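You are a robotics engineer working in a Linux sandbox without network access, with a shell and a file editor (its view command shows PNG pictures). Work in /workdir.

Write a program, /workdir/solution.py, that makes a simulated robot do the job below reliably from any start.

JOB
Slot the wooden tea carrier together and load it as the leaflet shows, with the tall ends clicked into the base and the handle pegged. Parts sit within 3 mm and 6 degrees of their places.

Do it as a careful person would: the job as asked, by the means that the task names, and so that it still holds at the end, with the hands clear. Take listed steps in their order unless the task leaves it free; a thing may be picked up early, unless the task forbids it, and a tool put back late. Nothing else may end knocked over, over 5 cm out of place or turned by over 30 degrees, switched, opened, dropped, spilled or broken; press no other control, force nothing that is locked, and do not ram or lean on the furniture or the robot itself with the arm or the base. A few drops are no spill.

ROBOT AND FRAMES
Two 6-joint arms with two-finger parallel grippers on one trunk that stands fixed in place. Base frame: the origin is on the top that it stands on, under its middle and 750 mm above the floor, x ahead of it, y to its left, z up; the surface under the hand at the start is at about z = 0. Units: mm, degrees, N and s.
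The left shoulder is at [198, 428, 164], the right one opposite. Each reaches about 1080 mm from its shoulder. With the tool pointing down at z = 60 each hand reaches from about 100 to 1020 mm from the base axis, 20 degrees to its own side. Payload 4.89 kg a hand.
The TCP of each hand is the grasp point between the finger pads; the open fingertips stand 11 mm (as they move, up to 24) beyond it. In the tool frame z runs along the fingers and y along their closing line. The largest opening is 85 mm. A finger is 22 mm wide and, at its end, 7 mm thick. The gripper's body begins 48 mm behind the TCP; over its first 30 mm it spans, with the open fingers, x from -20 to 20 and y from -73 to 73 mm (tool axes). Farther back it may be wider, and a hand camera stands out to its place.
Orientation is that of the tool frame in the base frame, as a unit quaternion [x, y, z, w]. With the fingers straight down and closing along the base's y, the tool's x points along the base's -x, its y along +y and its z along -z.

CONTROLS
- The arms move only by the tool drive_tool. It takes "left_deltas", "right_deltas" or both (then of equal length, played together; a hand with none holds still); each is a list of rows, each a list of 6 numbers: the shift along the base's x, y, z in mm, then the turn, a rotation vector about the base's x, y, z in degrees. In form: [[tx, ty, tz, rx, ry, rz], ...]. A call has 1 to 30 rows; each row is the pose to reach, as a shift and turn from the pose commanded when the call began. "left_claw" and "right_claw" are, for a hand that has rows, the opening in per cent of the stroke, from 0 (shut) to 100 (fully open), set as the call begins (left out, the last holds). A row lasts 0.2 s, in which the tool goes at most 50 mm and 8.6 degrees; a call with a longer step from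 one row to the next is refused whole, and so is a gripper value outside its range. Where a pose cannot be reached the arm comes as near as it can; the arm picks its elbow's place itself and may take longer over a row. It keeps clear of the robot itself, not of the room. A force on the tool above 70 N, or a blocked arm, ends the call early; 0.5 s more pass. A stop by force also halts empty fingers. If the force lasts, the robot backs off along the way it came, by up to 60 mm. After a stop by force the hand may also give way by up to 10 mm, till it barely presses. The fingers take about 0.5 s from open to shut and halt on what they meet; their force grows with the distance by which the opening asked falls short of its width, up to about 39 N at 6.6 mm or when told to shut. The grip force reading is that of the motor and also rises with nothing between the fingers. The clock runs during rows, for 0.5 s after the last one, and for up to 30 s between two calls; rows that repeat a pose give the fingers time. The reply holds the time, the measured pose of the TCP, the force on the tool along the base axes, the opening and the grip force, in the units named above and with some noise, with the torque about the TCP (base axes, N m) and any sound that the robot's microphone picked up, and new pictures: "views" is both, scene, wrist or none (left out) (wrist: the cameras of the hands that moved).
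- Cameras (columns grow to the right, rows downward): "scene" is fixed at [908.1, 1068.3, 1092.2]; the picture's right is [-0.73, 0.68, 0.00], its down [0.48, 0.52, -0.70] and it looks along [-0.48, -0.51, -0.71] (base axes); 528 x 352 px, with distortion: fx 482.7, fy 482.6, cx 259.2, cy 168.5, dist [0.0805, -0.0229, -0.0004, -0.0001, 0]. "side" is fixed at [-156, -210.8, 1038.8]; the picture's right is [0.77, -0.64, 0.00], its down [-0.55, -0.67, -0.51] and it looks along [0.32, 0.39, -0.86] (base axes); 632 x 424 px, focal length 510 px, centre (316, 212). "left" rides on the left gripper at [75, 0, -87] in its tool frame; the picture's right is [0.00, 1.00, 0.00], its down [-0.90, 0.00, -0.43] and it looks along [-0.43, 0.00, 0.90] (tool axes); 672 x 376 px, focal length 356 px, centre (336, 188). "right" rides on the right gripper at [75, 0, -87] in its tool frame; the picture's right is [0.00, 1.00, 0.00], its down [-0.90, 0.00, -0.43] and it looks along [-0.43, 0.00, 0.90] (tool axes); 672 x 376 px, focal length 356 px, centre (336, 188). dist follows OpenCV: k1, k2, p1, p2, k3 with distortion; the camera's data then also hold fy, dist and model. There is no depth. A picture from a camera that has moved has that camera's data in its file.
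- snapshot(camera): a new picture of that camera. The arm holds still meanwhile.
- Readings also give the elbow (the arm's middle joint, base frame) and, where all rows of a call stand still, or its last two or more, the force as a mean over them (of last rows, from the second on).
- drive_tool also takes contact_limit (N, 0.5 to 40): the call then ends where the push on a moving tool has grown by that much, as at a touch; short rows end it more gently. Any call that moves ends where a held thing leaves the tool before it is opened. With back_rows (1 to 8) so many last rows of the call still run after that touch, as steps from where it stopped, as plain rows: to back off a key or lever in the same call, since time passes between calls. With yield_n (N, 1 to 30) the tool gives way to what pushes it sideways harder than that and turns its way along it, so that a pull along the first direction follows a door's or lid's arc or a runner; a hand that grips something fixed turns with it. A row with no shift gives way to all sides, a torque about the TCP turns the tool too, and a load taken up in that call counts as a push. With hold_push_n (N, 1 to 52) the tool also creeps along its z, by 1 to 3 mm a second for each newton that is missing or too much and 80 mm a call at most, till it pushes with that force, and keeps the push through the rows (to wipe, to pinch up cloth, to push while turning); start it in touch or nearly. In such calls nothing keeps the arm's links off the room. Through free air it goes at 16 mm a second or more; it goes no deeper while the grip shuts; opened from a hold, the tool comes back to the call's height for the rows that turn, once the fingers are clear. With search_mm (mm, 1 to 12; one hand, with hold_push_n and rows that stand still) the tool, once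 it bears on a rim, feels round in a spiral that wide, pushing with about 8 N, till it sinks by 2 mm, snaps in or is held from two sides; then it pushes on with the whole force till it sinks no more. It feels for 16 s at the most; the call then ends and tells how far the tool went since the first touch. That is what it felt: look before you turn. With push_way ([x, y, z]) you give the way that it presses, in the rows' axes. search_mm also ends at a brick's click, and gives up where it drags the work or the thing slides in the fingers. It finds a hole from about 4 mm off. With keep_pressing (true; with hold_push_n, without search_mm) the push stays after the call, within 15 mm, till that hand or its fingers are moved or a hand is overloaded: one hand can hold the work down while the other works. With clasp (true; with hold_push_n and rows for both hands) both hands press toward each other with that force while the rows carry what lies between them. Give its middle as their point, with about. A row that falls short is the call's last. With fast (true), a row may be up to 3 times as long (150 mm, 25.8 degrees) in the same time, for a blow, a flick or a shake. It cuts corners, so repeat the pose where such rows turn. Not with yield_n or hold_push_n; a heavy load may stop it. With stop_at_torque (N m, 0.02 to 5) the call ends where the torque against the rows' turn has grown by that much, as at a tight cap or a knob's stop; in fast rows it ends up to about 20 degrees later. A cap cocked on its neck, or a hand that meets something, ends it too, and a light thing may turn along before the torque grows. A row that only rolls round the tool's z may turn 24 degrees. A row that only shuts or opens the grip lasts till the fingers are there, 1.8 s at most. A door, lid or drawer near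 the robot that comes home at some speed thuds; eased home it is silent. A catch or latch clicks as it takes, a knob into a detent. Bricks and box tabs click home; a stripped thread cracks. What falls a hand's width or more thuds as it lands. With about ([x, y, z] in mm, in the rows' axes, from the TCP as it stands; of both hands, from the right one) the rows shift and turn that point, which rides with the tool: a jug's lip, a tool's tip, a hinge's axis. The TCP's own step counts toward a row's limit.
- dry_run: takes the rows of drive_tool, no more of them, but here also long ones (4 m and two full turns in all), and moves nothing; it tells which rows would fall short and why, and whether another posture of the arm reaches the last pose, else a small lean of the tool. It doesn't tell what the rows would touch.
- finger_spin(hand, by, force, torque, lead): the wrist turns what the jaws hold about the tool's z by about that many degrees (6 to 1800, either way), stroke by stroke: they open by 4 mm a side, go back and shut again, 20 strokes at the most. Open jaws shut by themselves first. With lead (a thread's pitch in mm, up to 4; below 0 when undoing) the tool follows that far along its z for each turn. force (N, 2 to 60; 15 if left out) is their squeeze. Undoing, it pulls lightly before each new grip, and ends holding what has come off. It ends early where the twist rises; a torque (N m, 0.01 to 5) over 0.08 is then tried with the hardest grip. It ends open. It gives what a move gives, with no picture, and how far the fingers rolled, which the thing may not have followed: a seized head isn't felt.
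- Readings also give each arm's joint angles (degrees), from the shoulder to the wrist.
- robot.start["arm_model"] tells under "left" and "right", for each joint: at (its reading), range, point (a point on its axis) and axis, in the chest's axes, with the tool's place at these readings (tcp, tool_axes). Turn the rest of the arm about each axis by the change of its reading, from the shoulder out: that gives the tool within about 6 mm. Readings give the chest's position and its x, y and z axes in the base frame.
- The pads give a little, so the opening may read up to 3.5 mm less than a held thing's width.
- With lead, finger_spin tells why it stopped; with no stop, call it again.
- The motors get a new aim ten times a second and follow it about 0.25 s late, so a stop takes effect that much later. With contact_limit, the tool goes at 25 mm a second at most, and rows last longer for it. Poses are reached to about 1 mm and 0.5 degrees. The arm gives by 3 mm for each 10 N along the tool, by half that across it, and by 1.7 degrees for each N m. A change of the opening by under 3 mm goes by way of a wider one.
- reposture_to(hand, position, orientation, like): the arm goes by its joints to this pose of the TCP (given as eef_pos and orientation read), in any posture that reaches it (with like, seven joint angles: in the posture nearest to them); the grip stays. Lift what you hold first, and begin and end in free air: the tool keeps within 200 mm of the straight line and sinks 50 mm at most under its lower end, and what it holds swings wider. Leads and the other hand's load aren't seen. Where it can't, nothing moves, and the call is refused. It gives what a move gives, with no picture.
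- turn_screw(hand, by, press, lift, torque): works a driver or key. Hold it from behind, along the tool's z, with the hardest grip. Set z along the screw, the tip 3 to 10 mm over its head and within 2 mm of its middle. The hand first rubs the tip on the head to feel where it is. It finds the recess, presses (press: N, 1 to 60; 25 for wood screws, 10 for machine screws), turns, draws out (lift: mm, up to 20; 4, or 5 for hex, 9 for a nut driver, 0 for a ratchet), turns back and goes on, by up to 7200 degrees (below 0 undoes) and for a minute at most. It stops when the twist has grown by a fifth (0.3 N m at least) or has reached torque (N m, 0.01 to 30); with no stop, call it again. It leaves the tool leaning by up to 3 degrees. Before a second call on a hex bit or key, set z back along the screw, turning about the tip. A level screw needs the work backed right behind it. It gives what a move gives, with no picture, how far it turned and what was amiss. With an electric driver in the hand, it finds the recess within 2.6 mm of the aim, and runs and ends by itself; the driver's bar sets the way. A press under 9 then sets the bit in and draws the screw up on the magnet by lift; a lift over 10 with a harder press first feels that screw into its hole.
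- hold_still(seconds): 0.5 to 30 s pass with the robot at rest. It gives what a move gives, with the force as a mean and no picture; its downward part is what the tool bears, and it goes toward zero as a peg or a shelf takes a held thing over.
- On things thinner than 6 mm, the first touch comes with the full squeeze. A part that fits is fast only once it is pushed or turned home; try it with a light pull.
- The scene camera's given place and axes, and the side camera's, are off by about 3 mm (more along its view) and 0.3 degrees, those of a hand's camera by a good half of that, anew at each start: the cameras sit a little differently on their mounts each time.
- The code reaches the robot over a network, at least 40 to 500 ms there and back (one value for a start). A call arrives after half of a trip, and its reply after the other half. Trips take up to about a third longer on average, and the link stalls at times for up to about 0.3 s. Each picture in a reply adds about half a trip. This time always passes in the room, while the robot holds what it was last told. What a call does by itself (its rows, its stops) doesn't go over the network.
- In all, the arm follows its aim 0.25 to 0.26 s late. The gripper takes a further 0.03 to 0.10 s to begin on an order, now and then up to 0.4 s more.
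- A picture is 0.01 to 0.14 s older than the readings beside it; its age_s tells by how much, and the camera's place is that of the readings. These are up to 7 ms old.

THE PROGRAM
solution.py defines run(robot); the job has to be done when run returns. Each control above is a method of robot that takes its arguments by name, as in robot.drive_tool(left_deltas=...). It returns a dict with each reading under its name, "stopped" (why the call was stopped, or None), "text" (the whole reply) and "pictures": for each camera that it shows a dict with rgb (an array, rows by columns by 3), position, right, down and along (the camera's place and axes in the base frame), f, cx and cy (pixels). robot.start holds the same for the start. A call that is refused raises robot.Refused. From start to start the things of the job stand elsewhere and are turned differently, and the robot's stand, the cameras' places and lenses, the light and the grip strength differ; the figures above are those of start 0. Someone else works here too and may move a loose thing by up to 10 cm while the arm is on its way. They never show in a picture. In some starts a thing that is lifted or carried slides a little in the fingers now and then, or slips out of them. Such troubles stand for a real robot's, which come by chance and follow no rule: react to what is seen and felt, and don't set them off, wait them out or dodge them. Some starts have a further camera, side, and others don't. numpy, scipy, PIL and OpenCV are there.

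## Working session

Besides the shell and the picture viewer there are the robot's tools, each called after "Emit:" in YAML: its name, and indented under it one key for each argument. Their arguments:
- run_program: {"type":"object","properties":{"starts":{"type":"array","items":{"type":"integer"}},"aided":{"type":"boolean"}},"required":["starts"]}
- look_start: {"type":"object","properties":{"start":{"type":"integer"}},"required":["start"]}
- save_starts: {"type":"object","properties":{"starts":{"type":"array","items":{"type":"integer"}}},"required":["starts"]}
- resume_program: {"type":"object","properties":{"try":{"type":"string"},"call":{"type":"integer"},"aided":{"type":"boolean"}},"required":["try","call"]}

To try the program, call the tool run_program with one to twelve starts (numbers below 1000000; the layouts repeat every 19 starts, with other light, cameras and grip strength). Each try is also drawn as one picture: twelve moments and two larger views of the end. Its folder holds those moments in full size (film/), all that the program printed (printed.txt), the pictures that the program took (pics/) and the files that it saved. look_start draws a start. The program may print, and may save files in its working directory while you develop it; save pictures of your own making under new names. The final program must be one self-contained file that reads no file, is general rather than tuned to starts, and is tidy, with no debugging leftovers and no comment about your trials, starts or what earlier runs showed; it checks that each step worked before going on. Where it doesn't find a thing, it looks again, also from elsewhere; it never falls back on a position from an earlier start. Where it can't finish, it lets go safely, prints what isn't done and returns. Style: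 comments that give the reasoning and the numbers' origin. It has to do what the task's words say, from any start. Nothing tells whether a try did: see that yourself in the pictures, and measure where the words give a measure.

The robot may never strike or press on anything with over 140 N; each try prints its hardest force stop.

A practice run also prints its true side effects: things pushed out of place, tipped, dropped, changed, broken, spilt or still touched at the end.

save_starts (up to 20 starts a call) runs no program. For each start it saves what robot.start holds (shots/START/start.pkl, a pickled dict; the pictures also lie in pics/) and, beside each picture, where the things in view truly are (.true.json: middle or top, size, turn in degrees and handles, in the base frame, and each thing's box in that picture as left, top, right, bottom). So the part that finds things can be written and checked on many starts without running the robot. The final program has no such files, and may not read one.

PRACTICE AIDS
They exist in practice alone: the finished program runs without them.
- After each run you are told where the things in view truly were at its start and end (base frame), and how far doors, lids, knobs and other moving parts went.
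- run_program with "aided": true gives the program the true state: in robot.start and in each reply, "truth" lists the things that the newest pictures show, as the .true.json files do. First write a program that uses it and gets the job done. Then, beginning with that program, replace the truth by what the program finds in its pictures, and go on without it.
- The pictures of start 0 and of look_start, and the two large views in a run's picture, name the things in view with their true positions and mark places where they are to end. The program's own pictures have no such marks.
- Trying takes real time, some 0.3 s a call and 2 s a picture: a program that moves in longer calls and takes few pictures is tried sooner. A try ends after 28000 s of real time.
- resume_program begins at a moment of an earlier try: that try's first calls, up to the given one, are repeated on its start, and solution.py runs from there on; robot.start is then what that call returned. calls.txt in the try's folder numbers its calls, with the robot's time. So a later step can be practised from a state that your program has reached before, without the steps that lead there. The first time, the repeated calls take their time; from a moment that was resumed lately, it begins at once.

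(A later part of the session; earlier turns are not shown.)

```bash
cd /workdir; cat src/c_motion.py
```

```text
# ---------------------------------------------------------------------------------------------
# Moving
# ---------------------------------------------------------------------------------------------

ROW_SHIFT, ROW_TURN = 45.0, 8.0  # a little under what a row may do
TRAVEL_MARGIN = 20.0   # to things, for fast moves: these cut corners by some 10 mm
ROBOT_MARGIN = 26.0    # the robot's own guard stops the arm at about 20 mm by this model
OVER_ALL = 165.0       # above the tallest thing that somebody may move (a tall end, 142)
TUCKED = -20, 55, 35, 90, 0  # the joints after the first: the hand 640 high, 220 from the column
TABLE_X = -90.0, 680.0  # a load stays over this part of the table, in case it slips

# Where the arms do not go: the chairs behind the table and the wall beyond it.
KEEP_OUT = [Thing(Shape("chairs", [block(-900, -260, -1200, 1200, -300, 200)]), np.eye(4)),
            Thing(Shape("wall", [block(860, 1200, -1500, 1500, -300, 1500)]), np.eye(4)),
            Thing(MAST, np.eye(4))]
GROUND = Thing(Shape("table", [block(-130, 700, -900, 900, -30, 0)]), np.eye(4))


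def sweep(poses, shift=12.0, turn=4.0):
    """Poses close enough together to check the straight runs between the given ones."""
    out = [poses[0]]
    for start, end in zip(poses, poses[1:]):
        step = delta(start, end)
        count = int(np.ceil(max(norm(step[:3]) / shift, norm(step[3:]) / turn, 1)))
        out += [between(start, end, (i + 1) / count) for i in range(count)]
    return np.array(out)


def camera_pose(picture):
    T = np.eye(4)
    T[:3] = np.array([picture[key] for key in ("right", "down", "along", "position")]).T
    T[:3, :3] = Rotation.from_matrix(T[:3, :3]).as_matrix()
    return T


def eased(length):
    """Shares of a run that is `length` full rows long; it starts and ends with short rows."""
    count = int(np.ceil(length + min(1.6, 3 * length) + 1e-6))
    steps = np.minimum(0.25 + 0.4 * np.minimum(np.arange(count), np.arange(count)[::-1]), 1)
    while steps.sum() < length:
        steps = np.insert(steps, len(steps) // 2, 1.0)
    return np.cumsum(steps) / steps.sum()


class Run:
    """Straight runs of the tool close to things, with the opening and the load that it has.

    `gripped` may touch the fingers, and `bearing` may touch the load.
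    """

    def __init__(self, poses, gap, load=None, gripped=(), bearing=(), margin=2.0):
        self.poses, self.gap, self.load = poses, gap, load
        self.gripped, self.bearing, self.margin = gripped, bearing, margin


class Rig:
    """The two arms among the things on the table."""

    def __init__(self, robot):
        self.robot, start = robot, robot.start
        chest = np.array(start["chest position"])
        self.arms = [Arm(name, start["arm_model"][name], chest) for name in ("left", "right")]
        self.things = []
        self.robot_margin, self.leeway = ROBOT_MARGIN, 0.0  # eased only where nothing else will do
        self.clicks = 0  # the catches that were heard to take, less those heard to let go
        self.random = np.random.default_rng(0)
        self.read(start)
        for arm in self.arms:
            arm.aim = arm.tool
            arm.lens = inv(arm.tool) @ camera_pose(start["pictures"][arm.name])

    def other(self, arm):
        return self.arms[arm is self.arms[0]]

    def listen(self, reply):
        for line in reply.get("text", "").splitlines():
            if line.startswith("heard"):
                self.clicks += line.count("snap") - line.count("pop")
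        return reply

    def read(self, reply):
        for arm in self.arms:
            arm.tool = np.eye(4)
            arm.tool[:3, :3] = Rotation.from_quat(reply[arm.name + "_orientation"]).as_matrix()
            arm.tool[:3, 3] = reply[arm.name + "_eef_pos"] + arm.level * Z
            arm.q = np.delete(reply[arm.name + "_joint angles"], 2)
            arm.gap = min(reply[arm.name + "_finger_gap"], OPEN)
            arm.force = np.array(reply[arm.name + "_force"])
            arm.torque = np.array(reply[arm.name + "_wrist_torque"])
            if arm.held:
                arm.held.pose = arm.tool @ arm.grip
        return reply

    # --- room ---

    def slack(self, arm, q, run=None, partner=None):
        """For rows of angles, the clearance beyond what is needed; below 0 they are not free.

        Without a run, the hand is as it is now and needs room to travel. `partner` gives
        the other arm's balls where it is not to be taken as it stands.
        """
        run = run or Run(None, arm.gap, arm.load, margin=TRAVEL_MARGIN)
        other = self.other(arm)
        (column, upper, fore, wrist), tools = arm.link_balls(q)
        hand, load = arm.carried_balls(tools, run.gap, run.load)
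        links, end = np.concatenate([upper, fore, wrist], 1), np.concatenate([hand, load], 1)
        trunk = np.concatenate([column, upper], 1)
        things = [thing for thing in self.things if thing not in (arm.held, other.held)]
        partner = other.all_balls(other.q) if partner is None else partner
        bounds = [thing for thing in KEEP_OUT if thing not in run.bearing]
        gaps = [gaps_to(things, links) - 8,
                gaps_to([t for t in things if t not in run.gripped], hand) - run.margin,
                gaps_to([t for t in things if t not in (*run.gripped, *run.bearing)], load)
                - run.margin,
                gaps_to(KEEP_OUT, links) - 24,
                np.minimum(gaps_to(KEEP_OUT, hand), gaps_to(bounds, load)) - run.margin - 5,
                gaps_between(hand, trunk) - self.robot_margin,
                gaps_between(np.concatenate([fore, wrist], 1), column) - self.robot_margin,
                gaps_between(end, fore) - 10,
                gaps_between(np.concatenate([links, hand], 1), partner) - self.robot_margin,
                np.minimum(gaps_between(load, trunk), gaps_between(load, partner)) - run.margin - 5,
                (links[..., 2] - links[..., 3]).min(1) - 20,
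                (hand[..., 2] - hand[..., 3]).min(1) - min(run.margin, 10) + 1]
        if run.load:
            middle = (tools @ run.load[1])[:, 0] @ np.r_[run.load[0].middle, 1]
            gaps += [middle - TABLE_X[0], TABLE_X[1] - middle]
            if not run.bearing:
                gaps.append((load[..., 2] - load[..., 3]).min(1) - run.margin)
        return np.min(gaps, 0)

    def least_slack(self, arm):
        """A plan that was free for a thing on the table has to hold when it sits a little
        differently in the hand; the last part of its way is made by feel."""
        return -4.0 if arm.held else -self.leeway

    def room_for(self, arm, runs, partner=None):
        """The least slack along the runs, or the first found to be too little; -inf where the arm
        cannot follow them."""
        angles = [arm.solve(sweep(run.poses)) for run in runs]
        if any(np.isnan(q).any() or np.abs(np.diff(q, axis=0)).max(initial=0) > 40 for q in angles):
            return -np.inf
        least = np.inf
        for run, q in zip(runs, angles):
            for part in (q[-1:], q[:-1]):  # the end is the likeliest to be tight
                if len(part) and least >= self.least_slack(arm):
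                    least = min(least, self.slack(arm, part, run, partner).min())
        return least

    @contextlib.contextmanager
    def imagining(self, without=(), besides=()):
        """Plans for a while as if some things were gone, or others there."""
        things = self.things
        self.things = [thing for thing in things if thing not in without] + list(besides)
        try:
            yield
        finally:
            self.things = things

    def touching(self, thing):
        """A thing and those that it stands on or leans against, as nearly as they can be seen."""
        return [other for other in self.things + KEEP_OUT if gaps_to([other], thing.balls[None])[0] < 4 + 3 * thing.fallen]

    def post(self, arm):
        """The balls of an arm that stay where they are however it moves."""
        return arm.link_balls(arm.q)[0][0][0]

    # --- planning ---

    def free(self, arm, path, allowance):
        """Whether a path of straight legs in joint space is free."""
        for start, end in zip(path, path[1:]):
            q = beads(start, end, 3.0)
            for part in (q[1::5], np.delete(q, np.s_[1::5], 0)):
                if not len(part):
                    continue
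                # An end that is itself tight may be left or neared, but not made tighter.
                allowed = np.min([np.where(norm(part - at) < 25, spare, 0) for at, spare in allowance], 0)
                if (self.slack(arm, part) < allowed).any():
                    return False
        return True

    def route(self, arm, goal, wander):
        """Joint angles from here to the goal: straight, else up and over, else with the swing of
        the first joint apart, else by wandering."""
        start = arm.q
        allowance = [(q, min(self.slack(arm, q)[0] - 2, 0)) for q in (start, goal)]
        if self.free(arm, [start, goal], allowance):
            return [start, goal]
        ends = arm.tools(np.array([start, goal]))
        detours = [arm.solve([moved(T, max(height - T[2, 3], 0) * Z) for T in ends])
                   for height in (300, 380, 460, 540)]
        detours += [[np.r_[start[0], goal[1:]]], [np.r_[goal[0], start[1:]]]]
        for detour in detours:
            path = [start, *detour, goal]
            if not np.isnan(detour).any() and self.free(arm, path, allowance):
                return path
        trees = [[start]], [[goal]]  # each entry is a path from the tree's root
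        for turn in range(wander):
            heading, out = np.radians(self.random.uniform(-180, 180)), self.random.uniform(250, 700)
            spot = arm.hub + out * np.array([np.cos(heading), np.sin(heading), 0])
            q = arm.solve(tool_at(*spot[:2], self.random.uniform(250, 600),
                                  self.random.uniform(-180, 180)))[0]
            if np.isnan(q[0]) or self.slack(arm, q)[0] < 0:
                continue
            reached = []
            for tree in trees:
                near = sorted(tree, key=lambda path: norm(path[-1] - q))[:3]
                path = next((p for p in near if self.free(arm, [p[-1], q], allowance)), None)
                if path:
                    tree.append(path + [q])
                    reached.append(path)
            if len(reached) == 2:
                return reached[0] + [q] + reached[1][::-1]
        return None

    def rests(self, arm):
        """Joint angles in which the idle arm can wait, the nearest first."""
        swings = sorted(range(-160, 161, 16), key=lambda swing: abs(swing - arm.q[0]))
        return [np.r_[swing, TUCKED] for swing in swings]

    def clear_of(self, arm, runs):
        """A test of whether the other arm, at given angles, leaves this one room for the runs."""
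        angles = np.vstack([arm.solve(sweep(run.poses, 30, 10)) for run in runs])
        body = arm.bare_balls(angles, max(run.gap for run in runs))
        loads = [arm.carried_balls(sweep(run.poses, 30, 10), run.gap, run.load)[1] for run in runs]

        def clear(q):
            partner = self.other(arm).all_balls(q)
            return (gaps_between(body, partner).min() > self.robot_margin + 2
                    and all(gaps_between(load, partner).min() > 9 for load in loads))

        return clear

    def rests_for(self, arm, runs):
        """Yields the other arm's rests that leave this one room for the runs."""
        other, clear = self.other(arm), self.clear_of(arm, runs)
        for q in self.rests(other):
            if clear(q) and self.slack(other, q, partner=self.post(arm))[0] >= 0:
                yield q

    def way_to(self, arm, goal, rests, wander):
        """(arm, path) for the other arm to one of its rests, and for this one to the goal."""
        other = self.other(arm)
        here = other.q
        for rest in rests:
            if rest is here or self.slack(other, rest)[0] >= 0:
                aside = [here] if rest is here else self.route(other, rest, wander // 4)
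                if aside:
                    other.q = rest
                    path = self.route(arm, goal, wander)
                    other.q = here
                    if path:
                        return [(other, aside), (arm, path)]
                wander //= 2
        return None

    def travel(self, arm, target, runs=(), alone=False):
        """Takes the hand through free air to a pose. Unless it is to move alone, the other arm
        is tucked away where it leaves room for the way there and for the runs that follow."""
        goal, here = arm.solve(target)[0], arm.q
        runs = [*runs, Run([target], arm.gap, arm.load)]
        if self.room_for(arm, runs, None if alone else self.post(self.other(arm))) < self.least_slack(arm):
            raise NoWay(f"no room for the {arm.name} hand at {target[:3, 3].round()}")
        rests = [self.other(arm).q] if alone else list(self.rests_for(arm, runs))
        # An arm that stands in the other's way steps aside first: low if it has a load to keep.
        low = (-10, 95, 85, 90, here[5]) if arm.held else TUCKED
        steps = [] if alone else [np.r_[here[0] + swing, low] for swing in (0, -30, 30, -60, 60)]
        for step, wander in [(here, 0), *((q, 0) for q in steps), (here, 120)]:
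            if step is here or abs(step[0]) < 160 and self.slack(arm, step)[0] >= 0:
                aside = [here] if step is here else self.route(arm, step, 0)
                arm.q = step
                paths = aside and self.way_to(arm, goal, rests, wander)
                arm.q = here
                if paths:
                    for mover, path in [(arm, aside), *paths]:
                        self.follow(mover, path)
                    return
        raise NoWay(f"no free way for the {arm.name} hand to {target[:3, 3].round()}")

    # --- driving ---

    def drive(self, arm, poses, opening=None, **options):
        """One call of drive_tool through the poses. Returns its reply."""
        options[arm.name + "_deltas"] = [delta(arm.aim, T).tolist() for T in poses]
        if opening is not None:
            options[arm.name + "_claw"] = float(np.clip(100 * opening / OPEN, 0, 100))
        passed = [hand.held.middle for hand in self.arms if hand.held]
        try:
            reply = self.read(self.listen(self.robot.drive_tool(**options)))
        except self.robot.Refused as refusal:
            raise NoWay(f"the robot refused a move: {refusal}") from refusal
        # Rows count from the pose last commanded. After a stop that is where the tool stands.
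        arm.aim = poses[-1]
        if reply["stopped"] or "hold_push_n" in options or "out of reach" in reply["text"]:
            arm.aim = arm.tool
        for hand in self.arms:
            if hand.held and (hand.gap < 0.6 * hand.held_width or "left the tool" in str(reply["stopped"])):
                thing, hand.held = hand.held, None
                thing.fallen = True
                raise Missing([thing], f"the {thing.name} slipped out of the {hand.name} hand", passed)
        if "left the tool" in str(reply["stopped"]):  # the late word of a loss that was already felt
            return self.drive(arm, poses, opening, **options)
        if "out of reach" in reply["text"] and not reply["stopped"] and norm(delta(poses[-1], arm.tool)) > 3:
            raise NoWay(f"the {arm.name} hand fell short of {poses[-1][:3, 3].round()}")
        return reply

    def drive_all(self, arm, poses):
        """Drives through free air; anything that stops the hand there is a trouble."""
        turn = sum(norm(delta(a, b)[3:]) for a, b in zip([arm.aim, *poses], poses))
        most = 30 if turn < 170 else 21  # a rotation vector stands for half a turn at most
        for part in np.array_split(np.array(poses), int(np.ceil(len(poses) / most))):
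            reply = self.drive(arm, part)
            if reply["stopped"]:
                raise Trouble(f"the {arm.name} hand was stopped on its way: {reply['stopped']}")

    def follow(self, arm, path):
        poses = []
        for start, end in zip(path, path[1:]):
            if np.abs(end - start).max() < 0.6:
                continue
            tools = arm.tools(np.linspace(start, end, 40))
            steps = np.array([delta(a, b) for a, b in zip(tools, tools[1:])])
            rows = np.r_[0, np.cumsum(np.max([norm(steps[:, :3]) / ROW_SHIFT, norm(steps[:, 3:]) / ROW_TURN,
                                              np.full(39, np.abs(end - start).max() / 39 / 14)], 0))]
            shares = np.interp(eased(rows[-1]) * rows[-1], rows, np.linspace(0, 1, 40))
            poses += list(arm.tools(start + shares[:, None] * (end - start)))
        if poses:
            self.drive_all(arm, poses)

    def line(self, arm, *targets, speed=ROW_SHIFT):
        """Straight moves through free air, with rows of `speed` mm at most."""
        poses = []
        for start, end in zip([arm.aim, *targets], targets):
            step = delta(start, end)
            length = max(norm(step[:3]) / speed, norm(step[3:]) / ROW_TURN, 0.01)
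            poses += [between(start, end, share) for share in eased(length)]
        self.drive_all(arm, poses)

    def feel(self, arm, target, limit, step=4.0):
        """A slow straight move that ends at a touch of `limit` N. Returns whether it did."""
        move = delta(arm.aim, target)
        count = int(np.clip(np.ceil(max(norm(move[:3]) / step, norm(move[3:]) / 1.5)), 1, 30))
        rows = [between(arm.aim, target, (i + 1) / count) for i in range(count)]
        return bool(self.drive(arm, rows, contact_limit=limit)["stopped"])

    def settle(self, arm, target, point=(0, 0, 0), within=0.5):
        """Corrects the aim until a point that rides on the tool reads right. The joints stick
        and slip by about 0.7 mm, so three corrections do all that can be done."""
        for _ in range(3):
            off = apply(target, point) - apply(arm.tool, point)
            turn = delta(arm.tool, target)[3:]
            if norm(off) < within and norm(turn) < 0.3:
                break
            aim = target @ inv(arm.tool) @ arm.aim
            self.drive(arm, [*sweep([arm.aim, aim], 8, 3)[1:], aim])

    def open(self, arm, gap):
        if abs(arm.gap - gap) > 1.5:
            self.drive(arm, [arm.aim], gap)
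```

```bash
cd /workdir; cat src/f_eyes.py
```

```text
# ---------------------------------------------------------------------------------------------
# Looking about
# ---------------------------------------------------------------------------------------------

CAMERA_TILT = 25.5  # of a hand camera's view against the fingers
SURVEY_HEIGHT = 520.0  # 1.5 mm a pixel, so that a peg's head is 10 pixels wide
UPRIGHT = 8.0  # the tilt up to which a thing may in truth stand straight


class Eyes:
    """Takes the cameras where they can see, and keeps the things' poses up to date."""

    def __init__(self, rig):
        self.rig, self.robot = rig, rig.robot
        self.spots = np.array([(x, y, 30.0) for x in range(-90, 671, 40) for y in range(-590, 811, 40)])

    def look(self, arm):
        picture = self.rig.listen(self.robot.snapshot(camera=arm.name))["pictures"][arm.name]
        arm.tool = moved(camera_pose(picture) @ inv(arm.lens), arm.level * Z)  # the newest reading
        if arm.held:
            arm.held.pose = arm.tool @ arm.grip
        return View(arm, self.rig.other(arm), picture)

    def vantages(self, arm, points, distances, downs, heading, subject, runs):
        """Yields (cost, arm, tool pose) from which the arm's camera sees the points, the best first.

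        The camera stands at one of the distances, looks down at one of the angles, and as nearly
        along one of the headings as it can. `runs` are what the other arm has to do meanwhile.
        """
        rig, other, middle = self.rig, self.rig.other(arm), points.mean(0)
        tools, costs = [], []
        for yaw, (i, down), (j, distance) in itertools.product(
                range(0, 360, 15), enumerate(downs), enumerate(distances)):
            # The fingers hang into the picture, so the subject goes 8 degrees below its middle.
            tool = tool_at(0, 0, 0, yaw, 98 - down - CAMERA_TILT)
            eye = middle - distance * pose(yaw=yaw, pitch=down)[:3, 0]
            tools.append(moved(tool, eye - (tool @ arm.lens)[:3, 3]))
            askew = min((abs(wrap(yaw - wanted)) for wanted in heading), default=0)
            costs.append(6 * i + 4 * j + (askew * np.cos(np.radians(down)) / 10) ** 2)
        angles = arm.solve(tools)
        costs = np.array(costs) + 0.04 * norm(angles - arm.q) + (60 if arm.held else 0)
        picture = self.robot.start["pictures"][arm.name]
        things = [thing for thing in rig.things if thing not in subject]
        partner = None if other.held else rig.post(other)  # an empty arm can be sent away
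        clear, found = runs and rig.clear_of(other, runs), []
        for k in np.argsort(costs)[:np.isfinite(costs).sum()]:
            while found and found[0][0] <= costs[k]:
                cost, best = heapq.heappop(found)
                yield cost, arm, tools[best]
            if rig.slack(arm, angles[k], partner=partner)[0] < 3:
                continue
            sight = Sight(arm, other, tools[k], angles[k], picture)
            if not other.held:
                sight.hands.pop()
            hidden = 1 - sight.sees(points, things).mean()
            if hidden < 0.7 and (not runs or clear(angles[k])):
                heapq.heappush(found, (costs[k] + 100 * hidden, k))
        yield from ((cost, arm, tools[k]) for cost, k in sorted(found))

    def view_of(self, arms, points, distances, downs, heading=(), subject=(), runs=()):
        """A picture of the points by whichever of the arms sees them best, in a list that is
        empty if none can."""
        options = [self.vantages(arm, points, distances, downs, heading, subject, runs) for arm in arms]
        for _, arm, tool in itertools.islice(heapq.merge(*options, key=lambda option: option[0]), 6):
            try:
                self.rig.travel(arm, tool, alone=bool(self.rig.other(arm).held))
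            except NoWay:
                continue
            return [self.look(arm)]
        return []

    def next_survey_view(self, earlier, region=TABLE):
        """Takes the picture that adds the most to the earlier ones of a region of the table."""
        rig, options = self.rig, []
        low, high = np.transpose(region)
        spots = self.spots[np.all((self.spots[:, :2] > low) & (self.spots[:, :2] < high), 1)]
        wanted = np.ones(len(spots))
        for view in earlier:
            near = np.minimum(600 / norm(spots - view.camera[:3, 3]), 1) ** 4
            wanted *= 1 - 0.7 * near * view.sees(spots, KEEP_OUT)
        # A shoulder that turns outward sweeps low over the table, where the tall ends may stand.
        wary = not any(thing.shape is TALL_END for thing in rig.things)
        for arm in rig.arms:
            tools = []
            for x, y, yaw, down in itertools.product(range(50, 501, 150), range(-550, 751, 130),
                                                     range(0, 360, 30), (90, 70)):
                tool = tool_at(0, 0, 0, yaw, 98 - down - CAMERA_TILT)
                tools.append(moved(tool, (x, y, SURVEY_HEIGHT) - (tool @ arm.lens)[:3, 3]))
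            angles = arm.solve(tools)
            picture = self.robot.start["pictures"][arm.name]
            sight = Sight(arm, rig.other(arm), arm.tool, arm.q, picture)
            for tool, q in zip(tools, angles):
                if q[0] > (-45 if wary else -120):
                    sight.mount = tool @ arm.lens
                    worth = wanted * np.minimum(600 / norm(spots - sight.mount[:3, 3]), 1) ** 4
                    worth *= sight.inside(sight.project(spots), 15) / (1 + norm(q - arm.q) / 1000)
                    worth *= min([1] + [0.2 + norm(view.mount[:3, 3] - sight.mount[:3, 3]) / 300
                                        for view in earlier])
                    options.append((worth.sum(), worth, arm, tool, q))
        options.sort(key=lambda option: -option[0])
        tried = []
        for most, worth, arm, tool, q in options[:400]:
            if tried and 0.8 * most < max(option[0] for option in tried):
                break
            if rig.slack(arm, q)[0] > 0:
                sight = Sight(arm, rig.other(arm), tool, q, self.robot.start["pictures"][arm.name])
                tried.append((worth[sight.sees(spots, KEEP_OUT)].sum(), arm, tool))
        for _, arm, tool in sorted(tried, key=lambda option: -option[0])[:8]:
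            try:
                rig.travel(arm, tool, alone=True)
            except NoWay:
                continue
            return self.look(arm)
        raise Trouble("no hand can get a further view of the table")

    def calibrate(self, base):
        """Measures how each camera sits on its mount, and each arm's height error.

        The base is the gauge: it must come out the same from above and from two sides, and flat
        on the table.
        """
        rig = self.rig
        corners = apply(base.pose, [(x, y, BASE_TOP) for x in (-134, 0, 134) for y in (-98, 0, 98)])
        for arm in rig.arms:
            toward = np.degrees(np.arctan2(*(base.middle - arm.hub)[1::-1]))
            views = []
            for downs, turn in (((85, 75), 0), ((52, 62, 72), -65), ((52, 62, 72), 65)):
                views += self.view_of([arm], corners, (320, 370, 430), downs, [toward + turn], [base])
            if not views:
                raise Trouble(f"the {arm.name} hand can get no view of the base")
            body = Body([base], [5, 5, 3, 0.3, 0.3, 2])
            scan(views[:1], body, rig.things, [9, 9, 0, 0, 0, 3])
            fit(views, [body], rig.things, [Mount(views)], (4, 2, 1, 0.5, 0.5))
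            if support(views, [base], rig.things) < PRESENT:
                raise Trouble("the base is not where it was seen")
            arm.eye, arm.level = views[0].correction, -base.pose[2, 3]
            arm.tool, arm.aim = moved(arm.tool, arm.level * Z), moved(arm.aim, arm.level * Z)
            base.pose = pose(*base.pose[:2, 3], 0, yaw_of(base.pose))

    def survey(self):
        """Finds all that is on the table, large things first so that they mask the small."""
        rig = self.rig
        for arm in rig.arms:
            rig.line(arm, moved(arm.tool, (420 - arm.tool[2, 3]) * Z))
        rig.things = [Thing(Shape("leaflet's side", [block(400, 800, -700, 900, 0, 280)]), HERE)]
        views, leaflet = [], None
        while len(views) < 7 or leaflet is None:
            if len(views) == 14:
                raise Trouble("the leaflet is nowhere to be seen")
            views.append(self.next_survey_view(views))
            leaflet = find_leaflet(views) if len(views) >= 7 else None
        rig.things = [leaflet]
        for kit in KITS[:2]:
            self.find(kit, views)
        self.calibrate(rig.things[1])
        for view in views:
            view.mount, view.correction = moved(view.mount, view.arm.level * Z), view.arm.eye
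        for kit in KITS[2:]:
            bar = [thing for thing in rig.things if thing.shape is BAR]
            self.find(kit, views, around([bar[0].middle], 150) if kit.shape is BAR_RACK else TABLE)
        centre = [thing for thing in rig.things if thing.shape is CENTRE]
        scan(views, Body(centre), rig.things, [20, 0, 0, 0, 0, 0], 0.7)  # its slot is 40 mm too long

    def find(self, kit, views, region=TABLE, tries=8):
        """Adds the things of a kit that are not yet known. Doubtful ones get a closer look, and
        while one is missing the region is viewed from further places."""
        rig, doubted = self.rig, []
        for _ in range(tries):
            for score, group in sightings(views, KEEP_OUT + rig.things, kit, region) if views else ():
                if score < DOUBTFUL or overlaps(group[0], rig.things + doubted):
                    continue
                if score > SURE or self.closer_look(group):
                    rig.things += group
                    if sum(thing.shape is kit.shape for thing in rig.things) >= kit.number:
                        return group
                else:
                    doubted.append(group[0])
            views.append(self.next_survey_view(views, region))
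        raise Trouble(f"a {kit.shape.name} is nowhere to be seen")

    def find_again(self, group, near, hints):
        """Finds things that were moved or dropped: in the region `near`, else anywhere. The hints
        are poses in which a dropped thing would be partly hidden."""
        first, views = group[0], []
        with self.rig.imagining(without=group):
            for region, count in ((near, 3), (near, 2), (TABLE, 5), (TABLE, 4)):
                for _ in range(count):
                    with self.rig.imagining(besides=[] if first.fallen else group):
                        views.append(self.next_survey_view(views, region))
                    if self.find_standing(group, views, region):
                        return
                if len(group) == 1 and self.find_fallen(first, views, region, hints):
                    return
        raise Trouble(f"the {first.name} is nowhere to be seen")

    def find_standing(self, group, views, region):
        first = group[0]
        kit = next((kit for kit in KITS if kit.shape is first.shape), None)
        if kit is None or first.fallen and first.shape is not PEG:  # a peg is best told by its colour
            return False
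        if len(group) > 1:
            kit = Kit([(thing.shape, inv(first.pose) @ thing.pose) for thing in group], kit.heights, 360)
        for score, found in sightings(views, KEEP_OUT + self.rig.things, kit, region)[:1]:
            if score > SURE or score > DOUBTFUL and self.closer_look(found):
                for thing, twin in zip(group, found):
                    thing.pose, thing.fallen = twin.pose, twin.fallen
                return True
        return False

    def find_fallen(self, thing, views, region, hints):
        """Looks for a thing that may lie any way up, and makes sure of it from three sides. Its
        slope and height show best in views across its length."""
        rig, things, believed, close = self.rig, KEEP_OUT + self.rig.things, thing.pose, []
        if fit_fallen(views, thing, things, region, hints, rig.random) > DOUBTFUL:
            length = yaw_of(thing.pose @ pose(pitch=90 * thing.shape.round))
            with rig.imagining(besides=[thing]):
                for turn, downs in ((90, (50, 60, 70)), (270, (60, 50, 70)), (35, (45, 55, 70))):
                    close += self.close_view([thing], downs, [length + turn])
            views += close
        if not close or fit_fallen(close if len(close) > 2 else views, thing, things, around([thing.middle], 40),
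                                   [thing.pose, *hints], rig.random) < PRESENT:
            thing.pose = believed
            return False
        thing.pose = canonical(thing.shape, thing.pose)
        thing.fallen = tilt_of(thing.pose) > UPRIGHT or thing.pose[2, 3] > 4
        if not thing.fallen:
            thing.pose = pose(*thing.pose[:2, 3], 0, yaw_of(thing.pose))
        return True

    def close_view(self, group, downs, heading=()):
        """A list with a picture of the things' tops by whichever hand sees them best."""
        corners = [apply(thing.pose, thing.shape.box) for thing in group]
        points = np.vstack([some[np.argsort(-some[:, 2])[:4]] for some in corners])
        distances = (240, 300, 400) if group[0].shape is PEG else (300, 350, 420) if group[0].shape.round else (400, 460)
        return self.view_of(self.rig.arms, points, distances, downs, heading, group)

    def closer_look(self, group):
        with self.rig.imagining(besides=group):
            views = self.close_view(group, (70, 85, 55))
        return bool(views) and self.confirm(group, views)

    def locate(self, arm, group):
        """Fits things to a picture from where the hand is, else to one from a better place.
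        Returns whether the hands have stayed where they were."""
        if self.confirm(group, [self.look(arm)]):
            return True
        if not self.closer_look(group):
            raise Missing(group)
        return False

    def confirm(self, group, views, reach=9.0):
        """Fits things that stand on the table as one, near where they are believed to be.
        Returns whether they are there; if not, the belief stays."""
        things, before = self.rig.things, [thing.pose for thing in group]
        first = group[0]
        swing = 3 if not first.shape.round else 12 if tilt_of(first.pose) > 20 else 180 * (first.shape is CREAMER)
        if (fit_on_table(views, group, things, reach, swing) > PRESENT
                and right_colour(views, first, things)):
            return True
        for thing, old in zip(group, before):
            thing.pose = old
        return False
```

```bash
cd /workdir; cat src/g_plan.py
```

```text
# ---------------------------------------------------------------------------------------------
# Choosing a hand and a grip for a move from the table to a place
# ---------------------------------------------------------------------------------------------

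LEAN_COSTS = {0: 0, 15: 6, 30: 14, 45: 24, 60: 36, 75: 50}
SLANT = 50.0  # how far a hand goes along its fingers where it cannot come straight down


class Grip:
    """The tool's pose in a thing's frame, the width between the pads there, and the openings
    to come and to go with. The cheaper grips are preferred.

    With `slant` the hand comes along its fingers; with `inside` one of them goes into the thing.
    A `rough` grip does for picking up, but not for fitting.
    """

    def __init__(self, cost, tool, width, come, go, slant=False, inside=False, rough=False):
        self.cost, self.tool, self.width, self.come, self.go = cost, tool, width, come, go
        self.slant, self.inside, self.rough = slant, inside, rough


def leans(most):
    """(cost, lean) up to the given one, either way."""
    return [(cost, side * lean) for lean, cost in LEAN_COSTS.items() if lean <= most
            for side in ((1, -1) if lean else (1,))]


def pinch(x, y, yaw, lean, floor, top, width):
    """The tool pose that has the pads' lowest corner at the height `floor`, and the part of
    the 22 mm pads that is below `top` centred on (x, y)."""
    side, rise = np.sign(lean) or 1, (top - floor) / 2
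    sine, cosine = np.sin(np.radians(abs(lean))), np.cos(np.radians(lean))
    # Where the pads' section at half that height begins and ends, from the corner toward the wrist.
    ends = (max(-rise * cosine / (sine + 1e-9), (rise * sine - 22) / cosine), rise * sine / cosine)
    tool = tool_at(0, 0, 0, 0, lean)
    corner = apply(tool, (11 * side, 0, fingertip(width)))
    return pose(x, y, 0, yaw) @ moved(tool, (side * np.mean(ends), 0, floor) - corner)


@functools.cache
def grips_for(shape):
    """The grips by which a part can be fitted."""
    def on_board(floor, places):
        return [Grip(cost + abs(x) / 4, pinch(x, 0, yaw, lean, floor, floor + 30, 8), 8, 24, 16)
                for x in places for yaw in (0, 180) for cost, lean in leans(30)]

    def on_wall(radius, top, width):
        """One finger inside. Its flat pad bridges the wall's curve, which adds 2.7 mm."""
        return [Grip(cost + extra, pinch(0, radius - width / 2, yaw, lean, top - depth, top, width),
                     width, 22, 13, inside=True)
                for extra, depth in ((0, 18), (3, 13)) for yaw in (0, 180) for cost, lean in leans(15)]

    def across(extra, floor, top, width, x=0, yaw=0, room=18):
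        return [Grip(extra + cost, pinch(x, 0, yaw, lean, floor, top, width), width, width + room, width + 9)
                for cost, lean in leans(60)]

    def by_tips(floor, top, width):
        """Keeps the hand as far as can be from what stands behind the thing."""
        return [Grip(20 + cost, pinch(-5 * np.sign(lean), 0, 0, lean, floor, top, width), width,
                     width + 18, width + 9, slant=True) for cost, lean in leans(75) if abs(lean) >= 45]

    if shape is TALL_END:  # the pads bear above and below the window
        return on_board(94, [0])
    if shape is CROSS:     # the tips stay 8 mm above the rack
        return on_board(21, [0, -37, 37])
    if shape in (CENTRE, RAIL):
        return on_board(18, [0, -12, 12] + ([-76, 76] if shape is RAIL else []))
    if shape is BAR:       # by the 31 mm that stay outside the tall end, or by the middle
        return [Grip(cost + extra, pinch(x, 0, yaw, lean, floor, 14, 18), 18, 34, 28)
                for extra, floor in ((0, -2), (10, 2))  # on its rack, or on the table
                for x in (-137, 0) for yaw in (0, 180) for cost, lean in leans(30)]
    if shape is PEG:       # off the pads' middle, which else would rub on the tall end
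        # A hand that takes a lying peg leans one way then, and the other way at the hole.
        lying = [Grip(40 + abs(lean - 45), inv(LYING) @ pinch(4, 0, yaw, side * lean, 1.5, 15, 15), 15, 30, 24)
                 for yaw, side in ((0, -1), (180, 1)) for lean in (45, 35, 55)]
        return across(0, 27, 50, 15, -3) + across(0, 27, 50, 15, 3) + by_tips(27, 50, 15) + lying
    if shape is CUP:       # fingers round a cup would meet the tall end or the bar
        return on_wall(27.5, 68, 5.9) + across(10, 47, 68, 55) + by_tips(47, 68, 55)
    if shape is POT:
        return on_wall(27, 58, 6.2) + across(10, 37, 58, 54) + by_tips(37, 58, 54)
    if shape is CREAMER:   # beside the spout; at an angle, and opened less, where it is tight
        return [grip for yaw in (0, 180) for turn in (0, -22, 22, -44, 44)
                for grip in across(abs(turn) / 3, 53, 74, 43, yaw=yaw + turn, room=18 - abs(turn) / 5.5)]
    return across(0, 12.5, 27, 15) + by_tips(12.5, 27, 15)


def swept(tools, gap):
    """Half of the hand's balls at each of the tool poses."""
    balls = hand_balls(round(gap))[::2]
    return np.vstack([np.c_[apply(tool, balls[:, :3]), balls[:, 3]] for tool in tools])


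@functools.cache
def takers(shape):
    """The proper grips with their turns, and the hand's balls for each."""
    options = list(itertools.product(grips_for(shape), same_looking(shape)[::3 if shape.round else 1]))
    balls = [swept([turn @ grip.tool], grip.come) for grip, turn in options]
    return options, np.array([np.resize(some, (max(map(len, balls)), 4)) for some in balls])


def hands_apart(shape, tool, gap):
    """(gap, grip, turn) for the proper grips that leave room for a hand that holds the thing
    at `tool` and then draws back; the cheapest first."""
    options, balls = takers(shape)
    gaps = gaps_between(balls, swept([tool, tool @ pose(z=-SLANT)], gap))
    return sorted(((gap, *option) for gap, option in zip(gaps, options) if gap > ROBOT_MARGIN + 4),
                  key=lambda option: option[1].cost - min(option[0], 50))


def sites_on(shape):
    """Where a thing that has fallen can be pinched: a frame whose y is the line on which the pads
    shut, the width there, how far the tips may reach past that line, and a cost."""
    length, _, height = shape.high
    if shape.round:
        waists = {CUP: ((52, 55), (34, 53), (14, 47)), POT: ((44, 54), (29, 54), (14, 54)),
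                  CREAMER: ((60, 43), (16, 53)), LID: ((19, 15), (6, 54)), PEG: ((37, 15), (10, 7.4))}[shape]
        turns = range(0, 180 if shape is CREAMER else 1, 30)
        # From end to end, and off the pads' middle, for one that has rolled up against something.
        return ([(pose(z=z, yaw=yaw), width, (9, 4), 0) for z, width in waists for yaw in turns]
                + [(pose(z=height / 2, yaw=yaw, roll=90), height, (9, 4), 20) for yaw in turns])
    if shape is BAR:
        return [(pose(x, 0, 7, roll=roll), width, (5,), x / 10) for x in (0, 45, 90, 135)
                for roll, width in ((0, 18), (90, 14))]
    # One that lies flat offers only its edges, 8 mm high; the tips then stay 2 mm above its bed.
    places, edge = np.linspace(0, length - 12, 7), min(height, 52)
    sites = [(pose(x, 0, z), 8, (10,), x / 10) for x in places[::2] for z in (10, edge - 10)]
    sites += [(pose(x, 0, edge / 2, roll=90), edge, (2,), x / 10) for x in places]
    return sites + [(pose(z=113, yaw=90), 48, (2,), 0), (pose(z=WINDOW), 8, (20,), 0)] * (shape is TALL_END)


@functools.cache
def rough_grips(shape):
    """Grips from all sides, for a thing that has fallen."""
    grips = []
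    for site, width, bites, cost in sites_on(shape):
        endwise = shape.round and abs(site[2, 1]) > 0.9
        for yaw, lean, aside, bite in itertools.product(
                (0, 180), [0] if endwise else range(0, 360, 15), (0, -6, 6) if endwise else [0], bites):
            tool = site @ tool_at(0, 0, 0, yaw, lean) @ pose(aside, 0, bite - fingertip(width))
            balls = Arm.carried_balls(tool[None], width + 10)[0][0]
            if np.min(shape.distance(balls[:, :3]) - balls[:, 3]) > 2:
                # What stands firm is set upright if it is held from its top; else it is handed over.
                upright = (shape in (BAR, *CROCKERY) and tool[2, 2] < -0.4 and abs(tool[2, 1]) < 0.5
                           and np.min(balls[:, 2] - balls[:, 3]) > (-3 if shape is BAR else 4))
                room = 0 if upright else max([0] + [gap for gap, _, _ in hands_apart(shape, tool, width + 18)])
                total = cost + abs(aside) + 2 * (bites[0] - bite) + (0 if upright else 20 + 1.5 * max(55 - room, 0))
                for extra, come in ((0, min(width + 18, OPEN)), (15, width + 8)):
                    grips.append(Grip(total + extra, tool, width, come, come, slant=True, rough=True))
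    return grips


def touches():
    """Shut fingers on a tall end's top, as grips; some stand aside for a peg's head."""
    return [Grip(cost, pinch(0, y, yaw, lean, 134, 135, 0), 0, 0, 0) for yaw in (0, 90, 180, 270)
            for y, most in ((0, 30), (5, 0)) for cost, lean in leans(most)]


@functools.cache
def same_looking(shape):
    """The turns after which a thing is as it was."""
    if shape is CREAMER:
        return HERE[None]
    return np.array([pose(yaw=yaw) for yaw in range(0, 360, 15 if shape.round else 180)])


class Place:
    """A part's pose on its host and the poses on its way there, in the host's frame. It may be
    let go `drop` mm above."""

    def __init__(self, host, at, way, cost=0, drop=0):
        self.host, self.at, self.way, self.cost, self.drop = host, at, way, cost, drop

    @property
    def pose(self):
        return self.host.pose @ self.at


def lifted(tool, gap, load=None):
    """The tool pose straight above from which hand and load pass over everything."""
    points = apply(tool, hand_balls(round(gap))[:, :3])
    if load:
        points = np.vstack([points, apply(tool @ load[1], load[0].balls[:, :3])])
    return moved(tool, max(OVER_ALL + 5 - points[:, 2].min(), 5) * Z)


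class Plan:
    """Who takes a thing how, and to which place. The turns are from same_looking."""

    def __init__(self, arm, thing, grip, turn_in=HERE, place=None, turn_out=HERE):
        self.arm, self.thing, self.grip = arm, thing, grip
        self.turn_in, self.place, self.turn_out = turn_in, place, turn_out
        self.slant = grip.slant or tilt_of(thing.pose) > UPRIGHT

    @property
    def grasp(self):
        return self.thing.pose @ self.turn_in @ self.grip.tool

    @property
    def entry(self):
        """The tool's pose just short of the thing."""
        if self.slant:
            return self.grasp @ pose(z=-SLANT)
        tips = apply(self.grasp, hand_balls(round(self.grip.come))[:, :3])[:, 2].min()
        return moved(self.grasp, (self.thing.balls[:, 2].max() + 18 - tips) * Z)

    @property
    def way_out(self):
        """Where the tool takes the thing slowly. What has dropped in from above comes out that way."""
        return moved(self.grasp, SLANT * Z) if self.thing.fallen else self.entry

    @property
    def goal(self):
        return self.place.pose @ self.turn_out

    @property
    def hold(self):
        """The thing's pose in the tool frame: as measured once it is held."""
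        return self.arm.grip if self.arm.held else inv(self.grip.tool)

    def way(self):
        """The thing's poses from the start of its way to the place."""
        return [self.place.host.pose @ T @ self.turn_out for T in (*self.place.way, self.place.at)]

    def tools(self):
        return [T @ inv(self.hold) for T in self.way()]

    def taking(self, under):
        """The runs down to the thing and up with it, off the things under it."""
        thing, grip, tool, entry, out = self.thing, self.grip, self.grasp, self.entry, self.way_out
        load = thing.shape, inv(grip.tool)
        return [Run([lifted(entry, grip.come), entry, tool], grip.come,
                    gripped=[thing] if grip.inside or not thing.fallen else [], margin=1.5),
                Run([tool, out, lifted(out, grip.width, load)], grip.width, load, [thing], under, margin=1)]

    def putting(self):
        """The runs into the place and away from it."""
        *way, end = self.tools()
        end, load = moved(end, self.place.drop * Z), (self.thing.shape, self.hold)
        return [Run([lifted(way[0], self.grip.width, load), *way, end], self.grip.width, load,
                    [self.thing], self.place.host.group, margin=1.5),
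                Run([end, lifted(end, self.grip.go)], self.grip.go, gripped=[self.thing], margin=1.5)]


class Planner:
    """Finds the cheapest plans, away from the tool poses at which an arm has had trouble."""

    def __init__(self, rig):
        self.rig, self.shunned = rig, []

    def cheapest(self, plans, runs_of, extras, bound):
        """(cost, plan) of the best of plans that share arm, thing and grip; (inf, None) if none
        is below the bound. Short joint moves are preferred, and room to spare."""
        def tightness(slack):
            return np.where(slack < rig.least_slack(arm), np.inf, 2.5 * np.maximum(8 - slack, 0))

        rig, arm, best = self.rig, plans[0].arm, (np.inf, None)
        post, runs = rig.post(rig.other(arm)), [runs_of(plan) for plan in plans]
        ends = [first.poses[-1] for first, _ in runs]
        angles = arm.solve(ends)
        costs = extras + 0.02 * norm(angles - arm.q) + 0.03 * np.maximum(np.abs(angles[:, 5]) - 120, 0)
        for tool in (tool for who, tool in self.shunned if who is arm):
            costs += [np.interp(norm(delta(tool, end)), (0, 25, 100, 150), (60, 20, 10, 0)) for end in ends]
        # The pose in which the two runs meet tells the least that each plan can cost.
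        least, live = np.full(len(plans), np.inf), costs < bound
        if live.any():
            slack = np.min([rig.slack(arm, angles[live], run, post) for run in runs[0]], 0)
            least[live] = costs[live] + tightness(slack)
        for k in np.argsort(least):
            if least[k] >= min(bound, best[0] - 3):
                break
            cost = costs[k] + tightness(rig.room_for(arm, runs[k], post))
            if cost < min(bound, best[0]) and any(True for _ in rig.rests_for(arm, runs[k])):
                best = cost, plans[k]
        return best

    def best_put(self, arm, thing, grip, places, bound=np.inf):
        plans = [Plan(arm, thing, grip, HERE, place, turn) for place in places
                 for turn in same_looking(thing.shape)]
        return self.cheapest(plans, Plan.putting, np.array([plan.place.cost for plan in plans]), bound)

    def choose(self, things, places, bound=np.inf):
        """The cheapest plan that takes one of the things to one of the places, or None. Without
        places, it is a plan that just picks the thing up, by a rough grip."""
        rig, best, grips_of = self.rig, None, rough_grips if places is None else grips_for
        under = {thing: rig.touching(thing) for thing in things}
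        options = [(grip, thing) for thing in things for grip in grips_of(thing.shape)]
        for grip, thing in sorted(options, key=lambda option: option[0].cost):
            turns = same_looking(thing.shape)
            grasps = thing.pose @ turns @ grip.tool
            slants = np.degrees(np.arccos(np.clip(-grasps[:, 2, 2], -1, 1)))
            extras = grip.cost + np.where(slants < 80, thing.fallen * slants / 4, np.inf)
            free = extras < bound
            if free.any():  # most grips fail by the hand alone, which is soon checked
                others = [GROUND] + [other for other in rig.things if other is not thing]
                free[free] = gaps_to(others, Arm.carried_balls(grasps[free], grip.come)[0], 1) > -rig.leeway
            for arm in rig.arms if free.any() else ():
                cost, plan = self.cheapest([Plan(arm, thing, grip, turn) for turn in turns[free]],
                                           lambda plan: plan.taking(under[thing]), extras[free], bound)
                more, put = self.best_put(arm, thing, grip, places, bound - cost) if plan and places else (0, plan)
                if put:
                    plan.place, plan.turn_out = put.place, put.turn_out
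                    bound, best = cost + more, plan
        return best

    def meeting(self, giver, grip, places):
        """Plans for one hand to hold its thing out in free air, and for the other to take it from
        there to one of the places; or None."""
        rig, taker, thing, own = self.rig, self.rig.other(giver), giver.held, inv(giver.grip)
        poses = twist(np.c_[rig.random.uniform((230, -200, 270), (380, 200, 380), (6000, 3)),
                            Rotation.random(6000, rig.random).as_rotvec(degrees=True)]) @ pose(*-thing.shape.middle)
        first = giver.solve(poses @ own)
        for _, proper, turn in hands_apart(thing.shape, own, grip.come)[:10]:
            take = self.best_put(taker, thing, proper, places)[1]
            if take is None:
                continue
            take.turn_in, take.slant = turn, True
            second = taker.solve(poses @ turn @ proper.tool)
            # Both hands should point down as nearly as they can, with the wrists far from their ends.
            costs = (60 * np.maximum((poses @ own)[:, 2, 2], (poses @ turn @ proper.tool)[:, 2, 2])
                     + 0.1 * (np.abs(first[:, 5]) + np.abs(second[:, 5])) + 0.03 * norm(first - giver.q))
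            for k in np.argsort(costs)[:min(40, np.isfinite(costs).sum())]:
                out, tool = poses[k] @ own, poses[k] @ turn @ proper.tool
                giving = Run([out @ pose(z=-SLANT), out], grip.come, margin=TRAVEL_MARGIN)
                taking = Run([tool @ pose(z=-2 * SLANT), tool], proper.come, margin=TRAVEL_MARGIN)
                if (rig.room_for(giver, [giving], taker.bare_balls(second[k], proper.come)[0]) > 2
                        and rig.room_for(taker, [taking], giver.bare_balls(first[k], grip.come)[0]) > 2
                        and rig.slack(giver, first[k], partner=rig.post(taker))[0] > 10):
                    return Plan(giver, thing, grip, place=Place(GROUND, poses[k], [poses[k]])), take
        return None

    def in_place(self, thing, host, at, grips):
        """A plan to grasp a thing where it stands and take it to a pose on its host, or None."""
        place, least, best = Place(host, at, [inv(host.pose) @ thing.pose]), np.inf, None
        for grip, arm in itertools.product(sorted(grips, key=lambda grip: grip.cost), self.rig.arms):
            cost, plan = self.best_put(arm, thing, grip, [place], least - grip.cost)
            if plan:
                plan.turn_in = plan.turn_out
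                least, best = cost + grip.cost, plan
        return best

    def slots(self, thing):
        """The free places for a board or the bar on its rack."""
        if thing.shape is BAR:
            return [Place(rack, pose(z=BAR_REST), [pose(z=BAR_REST + 20)])
                    for rack in self.rig.things if rack.shape is BAR_RACK]
        return [Place(rack, at, [moved(at, 26 * Z), moved(at, 18 * Z)])
                for kit in KITS for shape, at in kit.members[1:] if shape is thing.shape
                for rack in self.rig.things if rack.shape is kit.shape
                if all(abs((inv(rack.pose) @ other.pose)[1, 3] - at[1, 3]) > 10 for other in rack.group[1:])]

    def spots(self, thing, posture=HERE, count=8):
        """Places on the open table, well within both arms' reach, where a thing can be set down."""
        shape, rig = thing.shape, self.rig
        others = [other for other in rig.things + KEEP_OUT if other is not thing]
        grid = np.array([(x, y, 0) for x in range(120, 581, 20) for y in range(-500, 601, 20)], float)
        near, far = np.sort([norm(grid[:, :2] - arm.hub[:2]) for arm in rig.arms], 0)
        reach = 0.2 * np.maximum(280 - near, 0) + 0.05 * np.maximum(far - 850, 0) + 0.01 * norm(grid - thing.middle)
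        posture = moved(posture, -np.r_[apply(posture, shape.middle)[:2], apply(posture, shape.corners)[:, 2].min()])
        some = shape.balls[::1 + len(shape.balls) // 24]
        places, drop = [], 4 if shape is BAR or tilt_of(posture) > 1 else 0  # the fingers may reach lower
        for yaw in [0] if len(same_looking(shape)) > 2 and tilt_of(posture) < 1 else range(0, 360, 45):
            centres = grid[:, None] + apply(pose(yaw=yaw) @ posture, some[:, :3])
            room = gaps_to(others, np.insert(centres, 3, some[:, 3], 2), 80)
            costs = np.where(room < 12, np.inf, 0.3 * np.maximum(70 - room, 0) + reach)
            for _ in range(count):
                k = costs.argmin()
                if np.isfinite(costs[k]):
                    at = pose(*grid[k], yaw) @ posture
                    places.append(Place(GROUND, at, [moved(at, 20 * Z)], costs[k], drop))
                    costs[norm(grid - grid[k]) < 110] = np.inf
        return places

    def relay(self, thing, places, bound):
        """A plan to a spot on the table from which another grip or hand can take a thing on."""
        spots, start = self.spots(thing), thing.pose
        for _ in range(4):
            plan = self.choose([thing], spots, bound) if spots else None
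            if plan is None:
                return None
            thing.pose = plan.goal
            onward = self.choose([thing], places, bound)
            thing.pose = start
            if onward:
                return plan
            spots.remove(plan.place)
        return None

    def ways_up(self, things, places, bound):
        """Yields plans, or None, to take one of the things toward one of the places: the simplest
        first, and what has fallen before the rest, since it may be in the way."""
        for thing in (thing for thing in things if thing.fallen):
            yield self.choose([thing], places, bound)
            yield self.choose([thing], None, bound)
        standing = [thing for thing in things if not thing.fallen]
        yield self.choose(standing, places, bound)
        yield from (self.relay(thing, places, bound) for thing in standing if thing.shape not in BOARDS)

    def ways_down(self, arm, grip, places, tries):
        """Yields lists of plans, or None, for the held thing: to one of the places, else back on
        its rack or on the table to be taken anew, else to the other hand. At last it is just laid
        down with the fingers pointing at the table."""
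        def put(places):
            plan = self.best_put(arm, thing, grip, places)[1] if places else None
            return plan and [plan]

        thing = arm.held
        if tries < 2 and not grip.rough:
            yield put(places)
        if abs(grip.tool[2, 1]) < 0.5:  # else one finger would be under it
            yield put(self.slots(thing))
            yield put([] if thing.shape in BOARDS else self.spots(thing))
        if tries < 4 and places:
            yield self.meeting(arm, grip, places)
        yield put(self.spots(thing, FINGERS_DOWN @ arm.grip))
```

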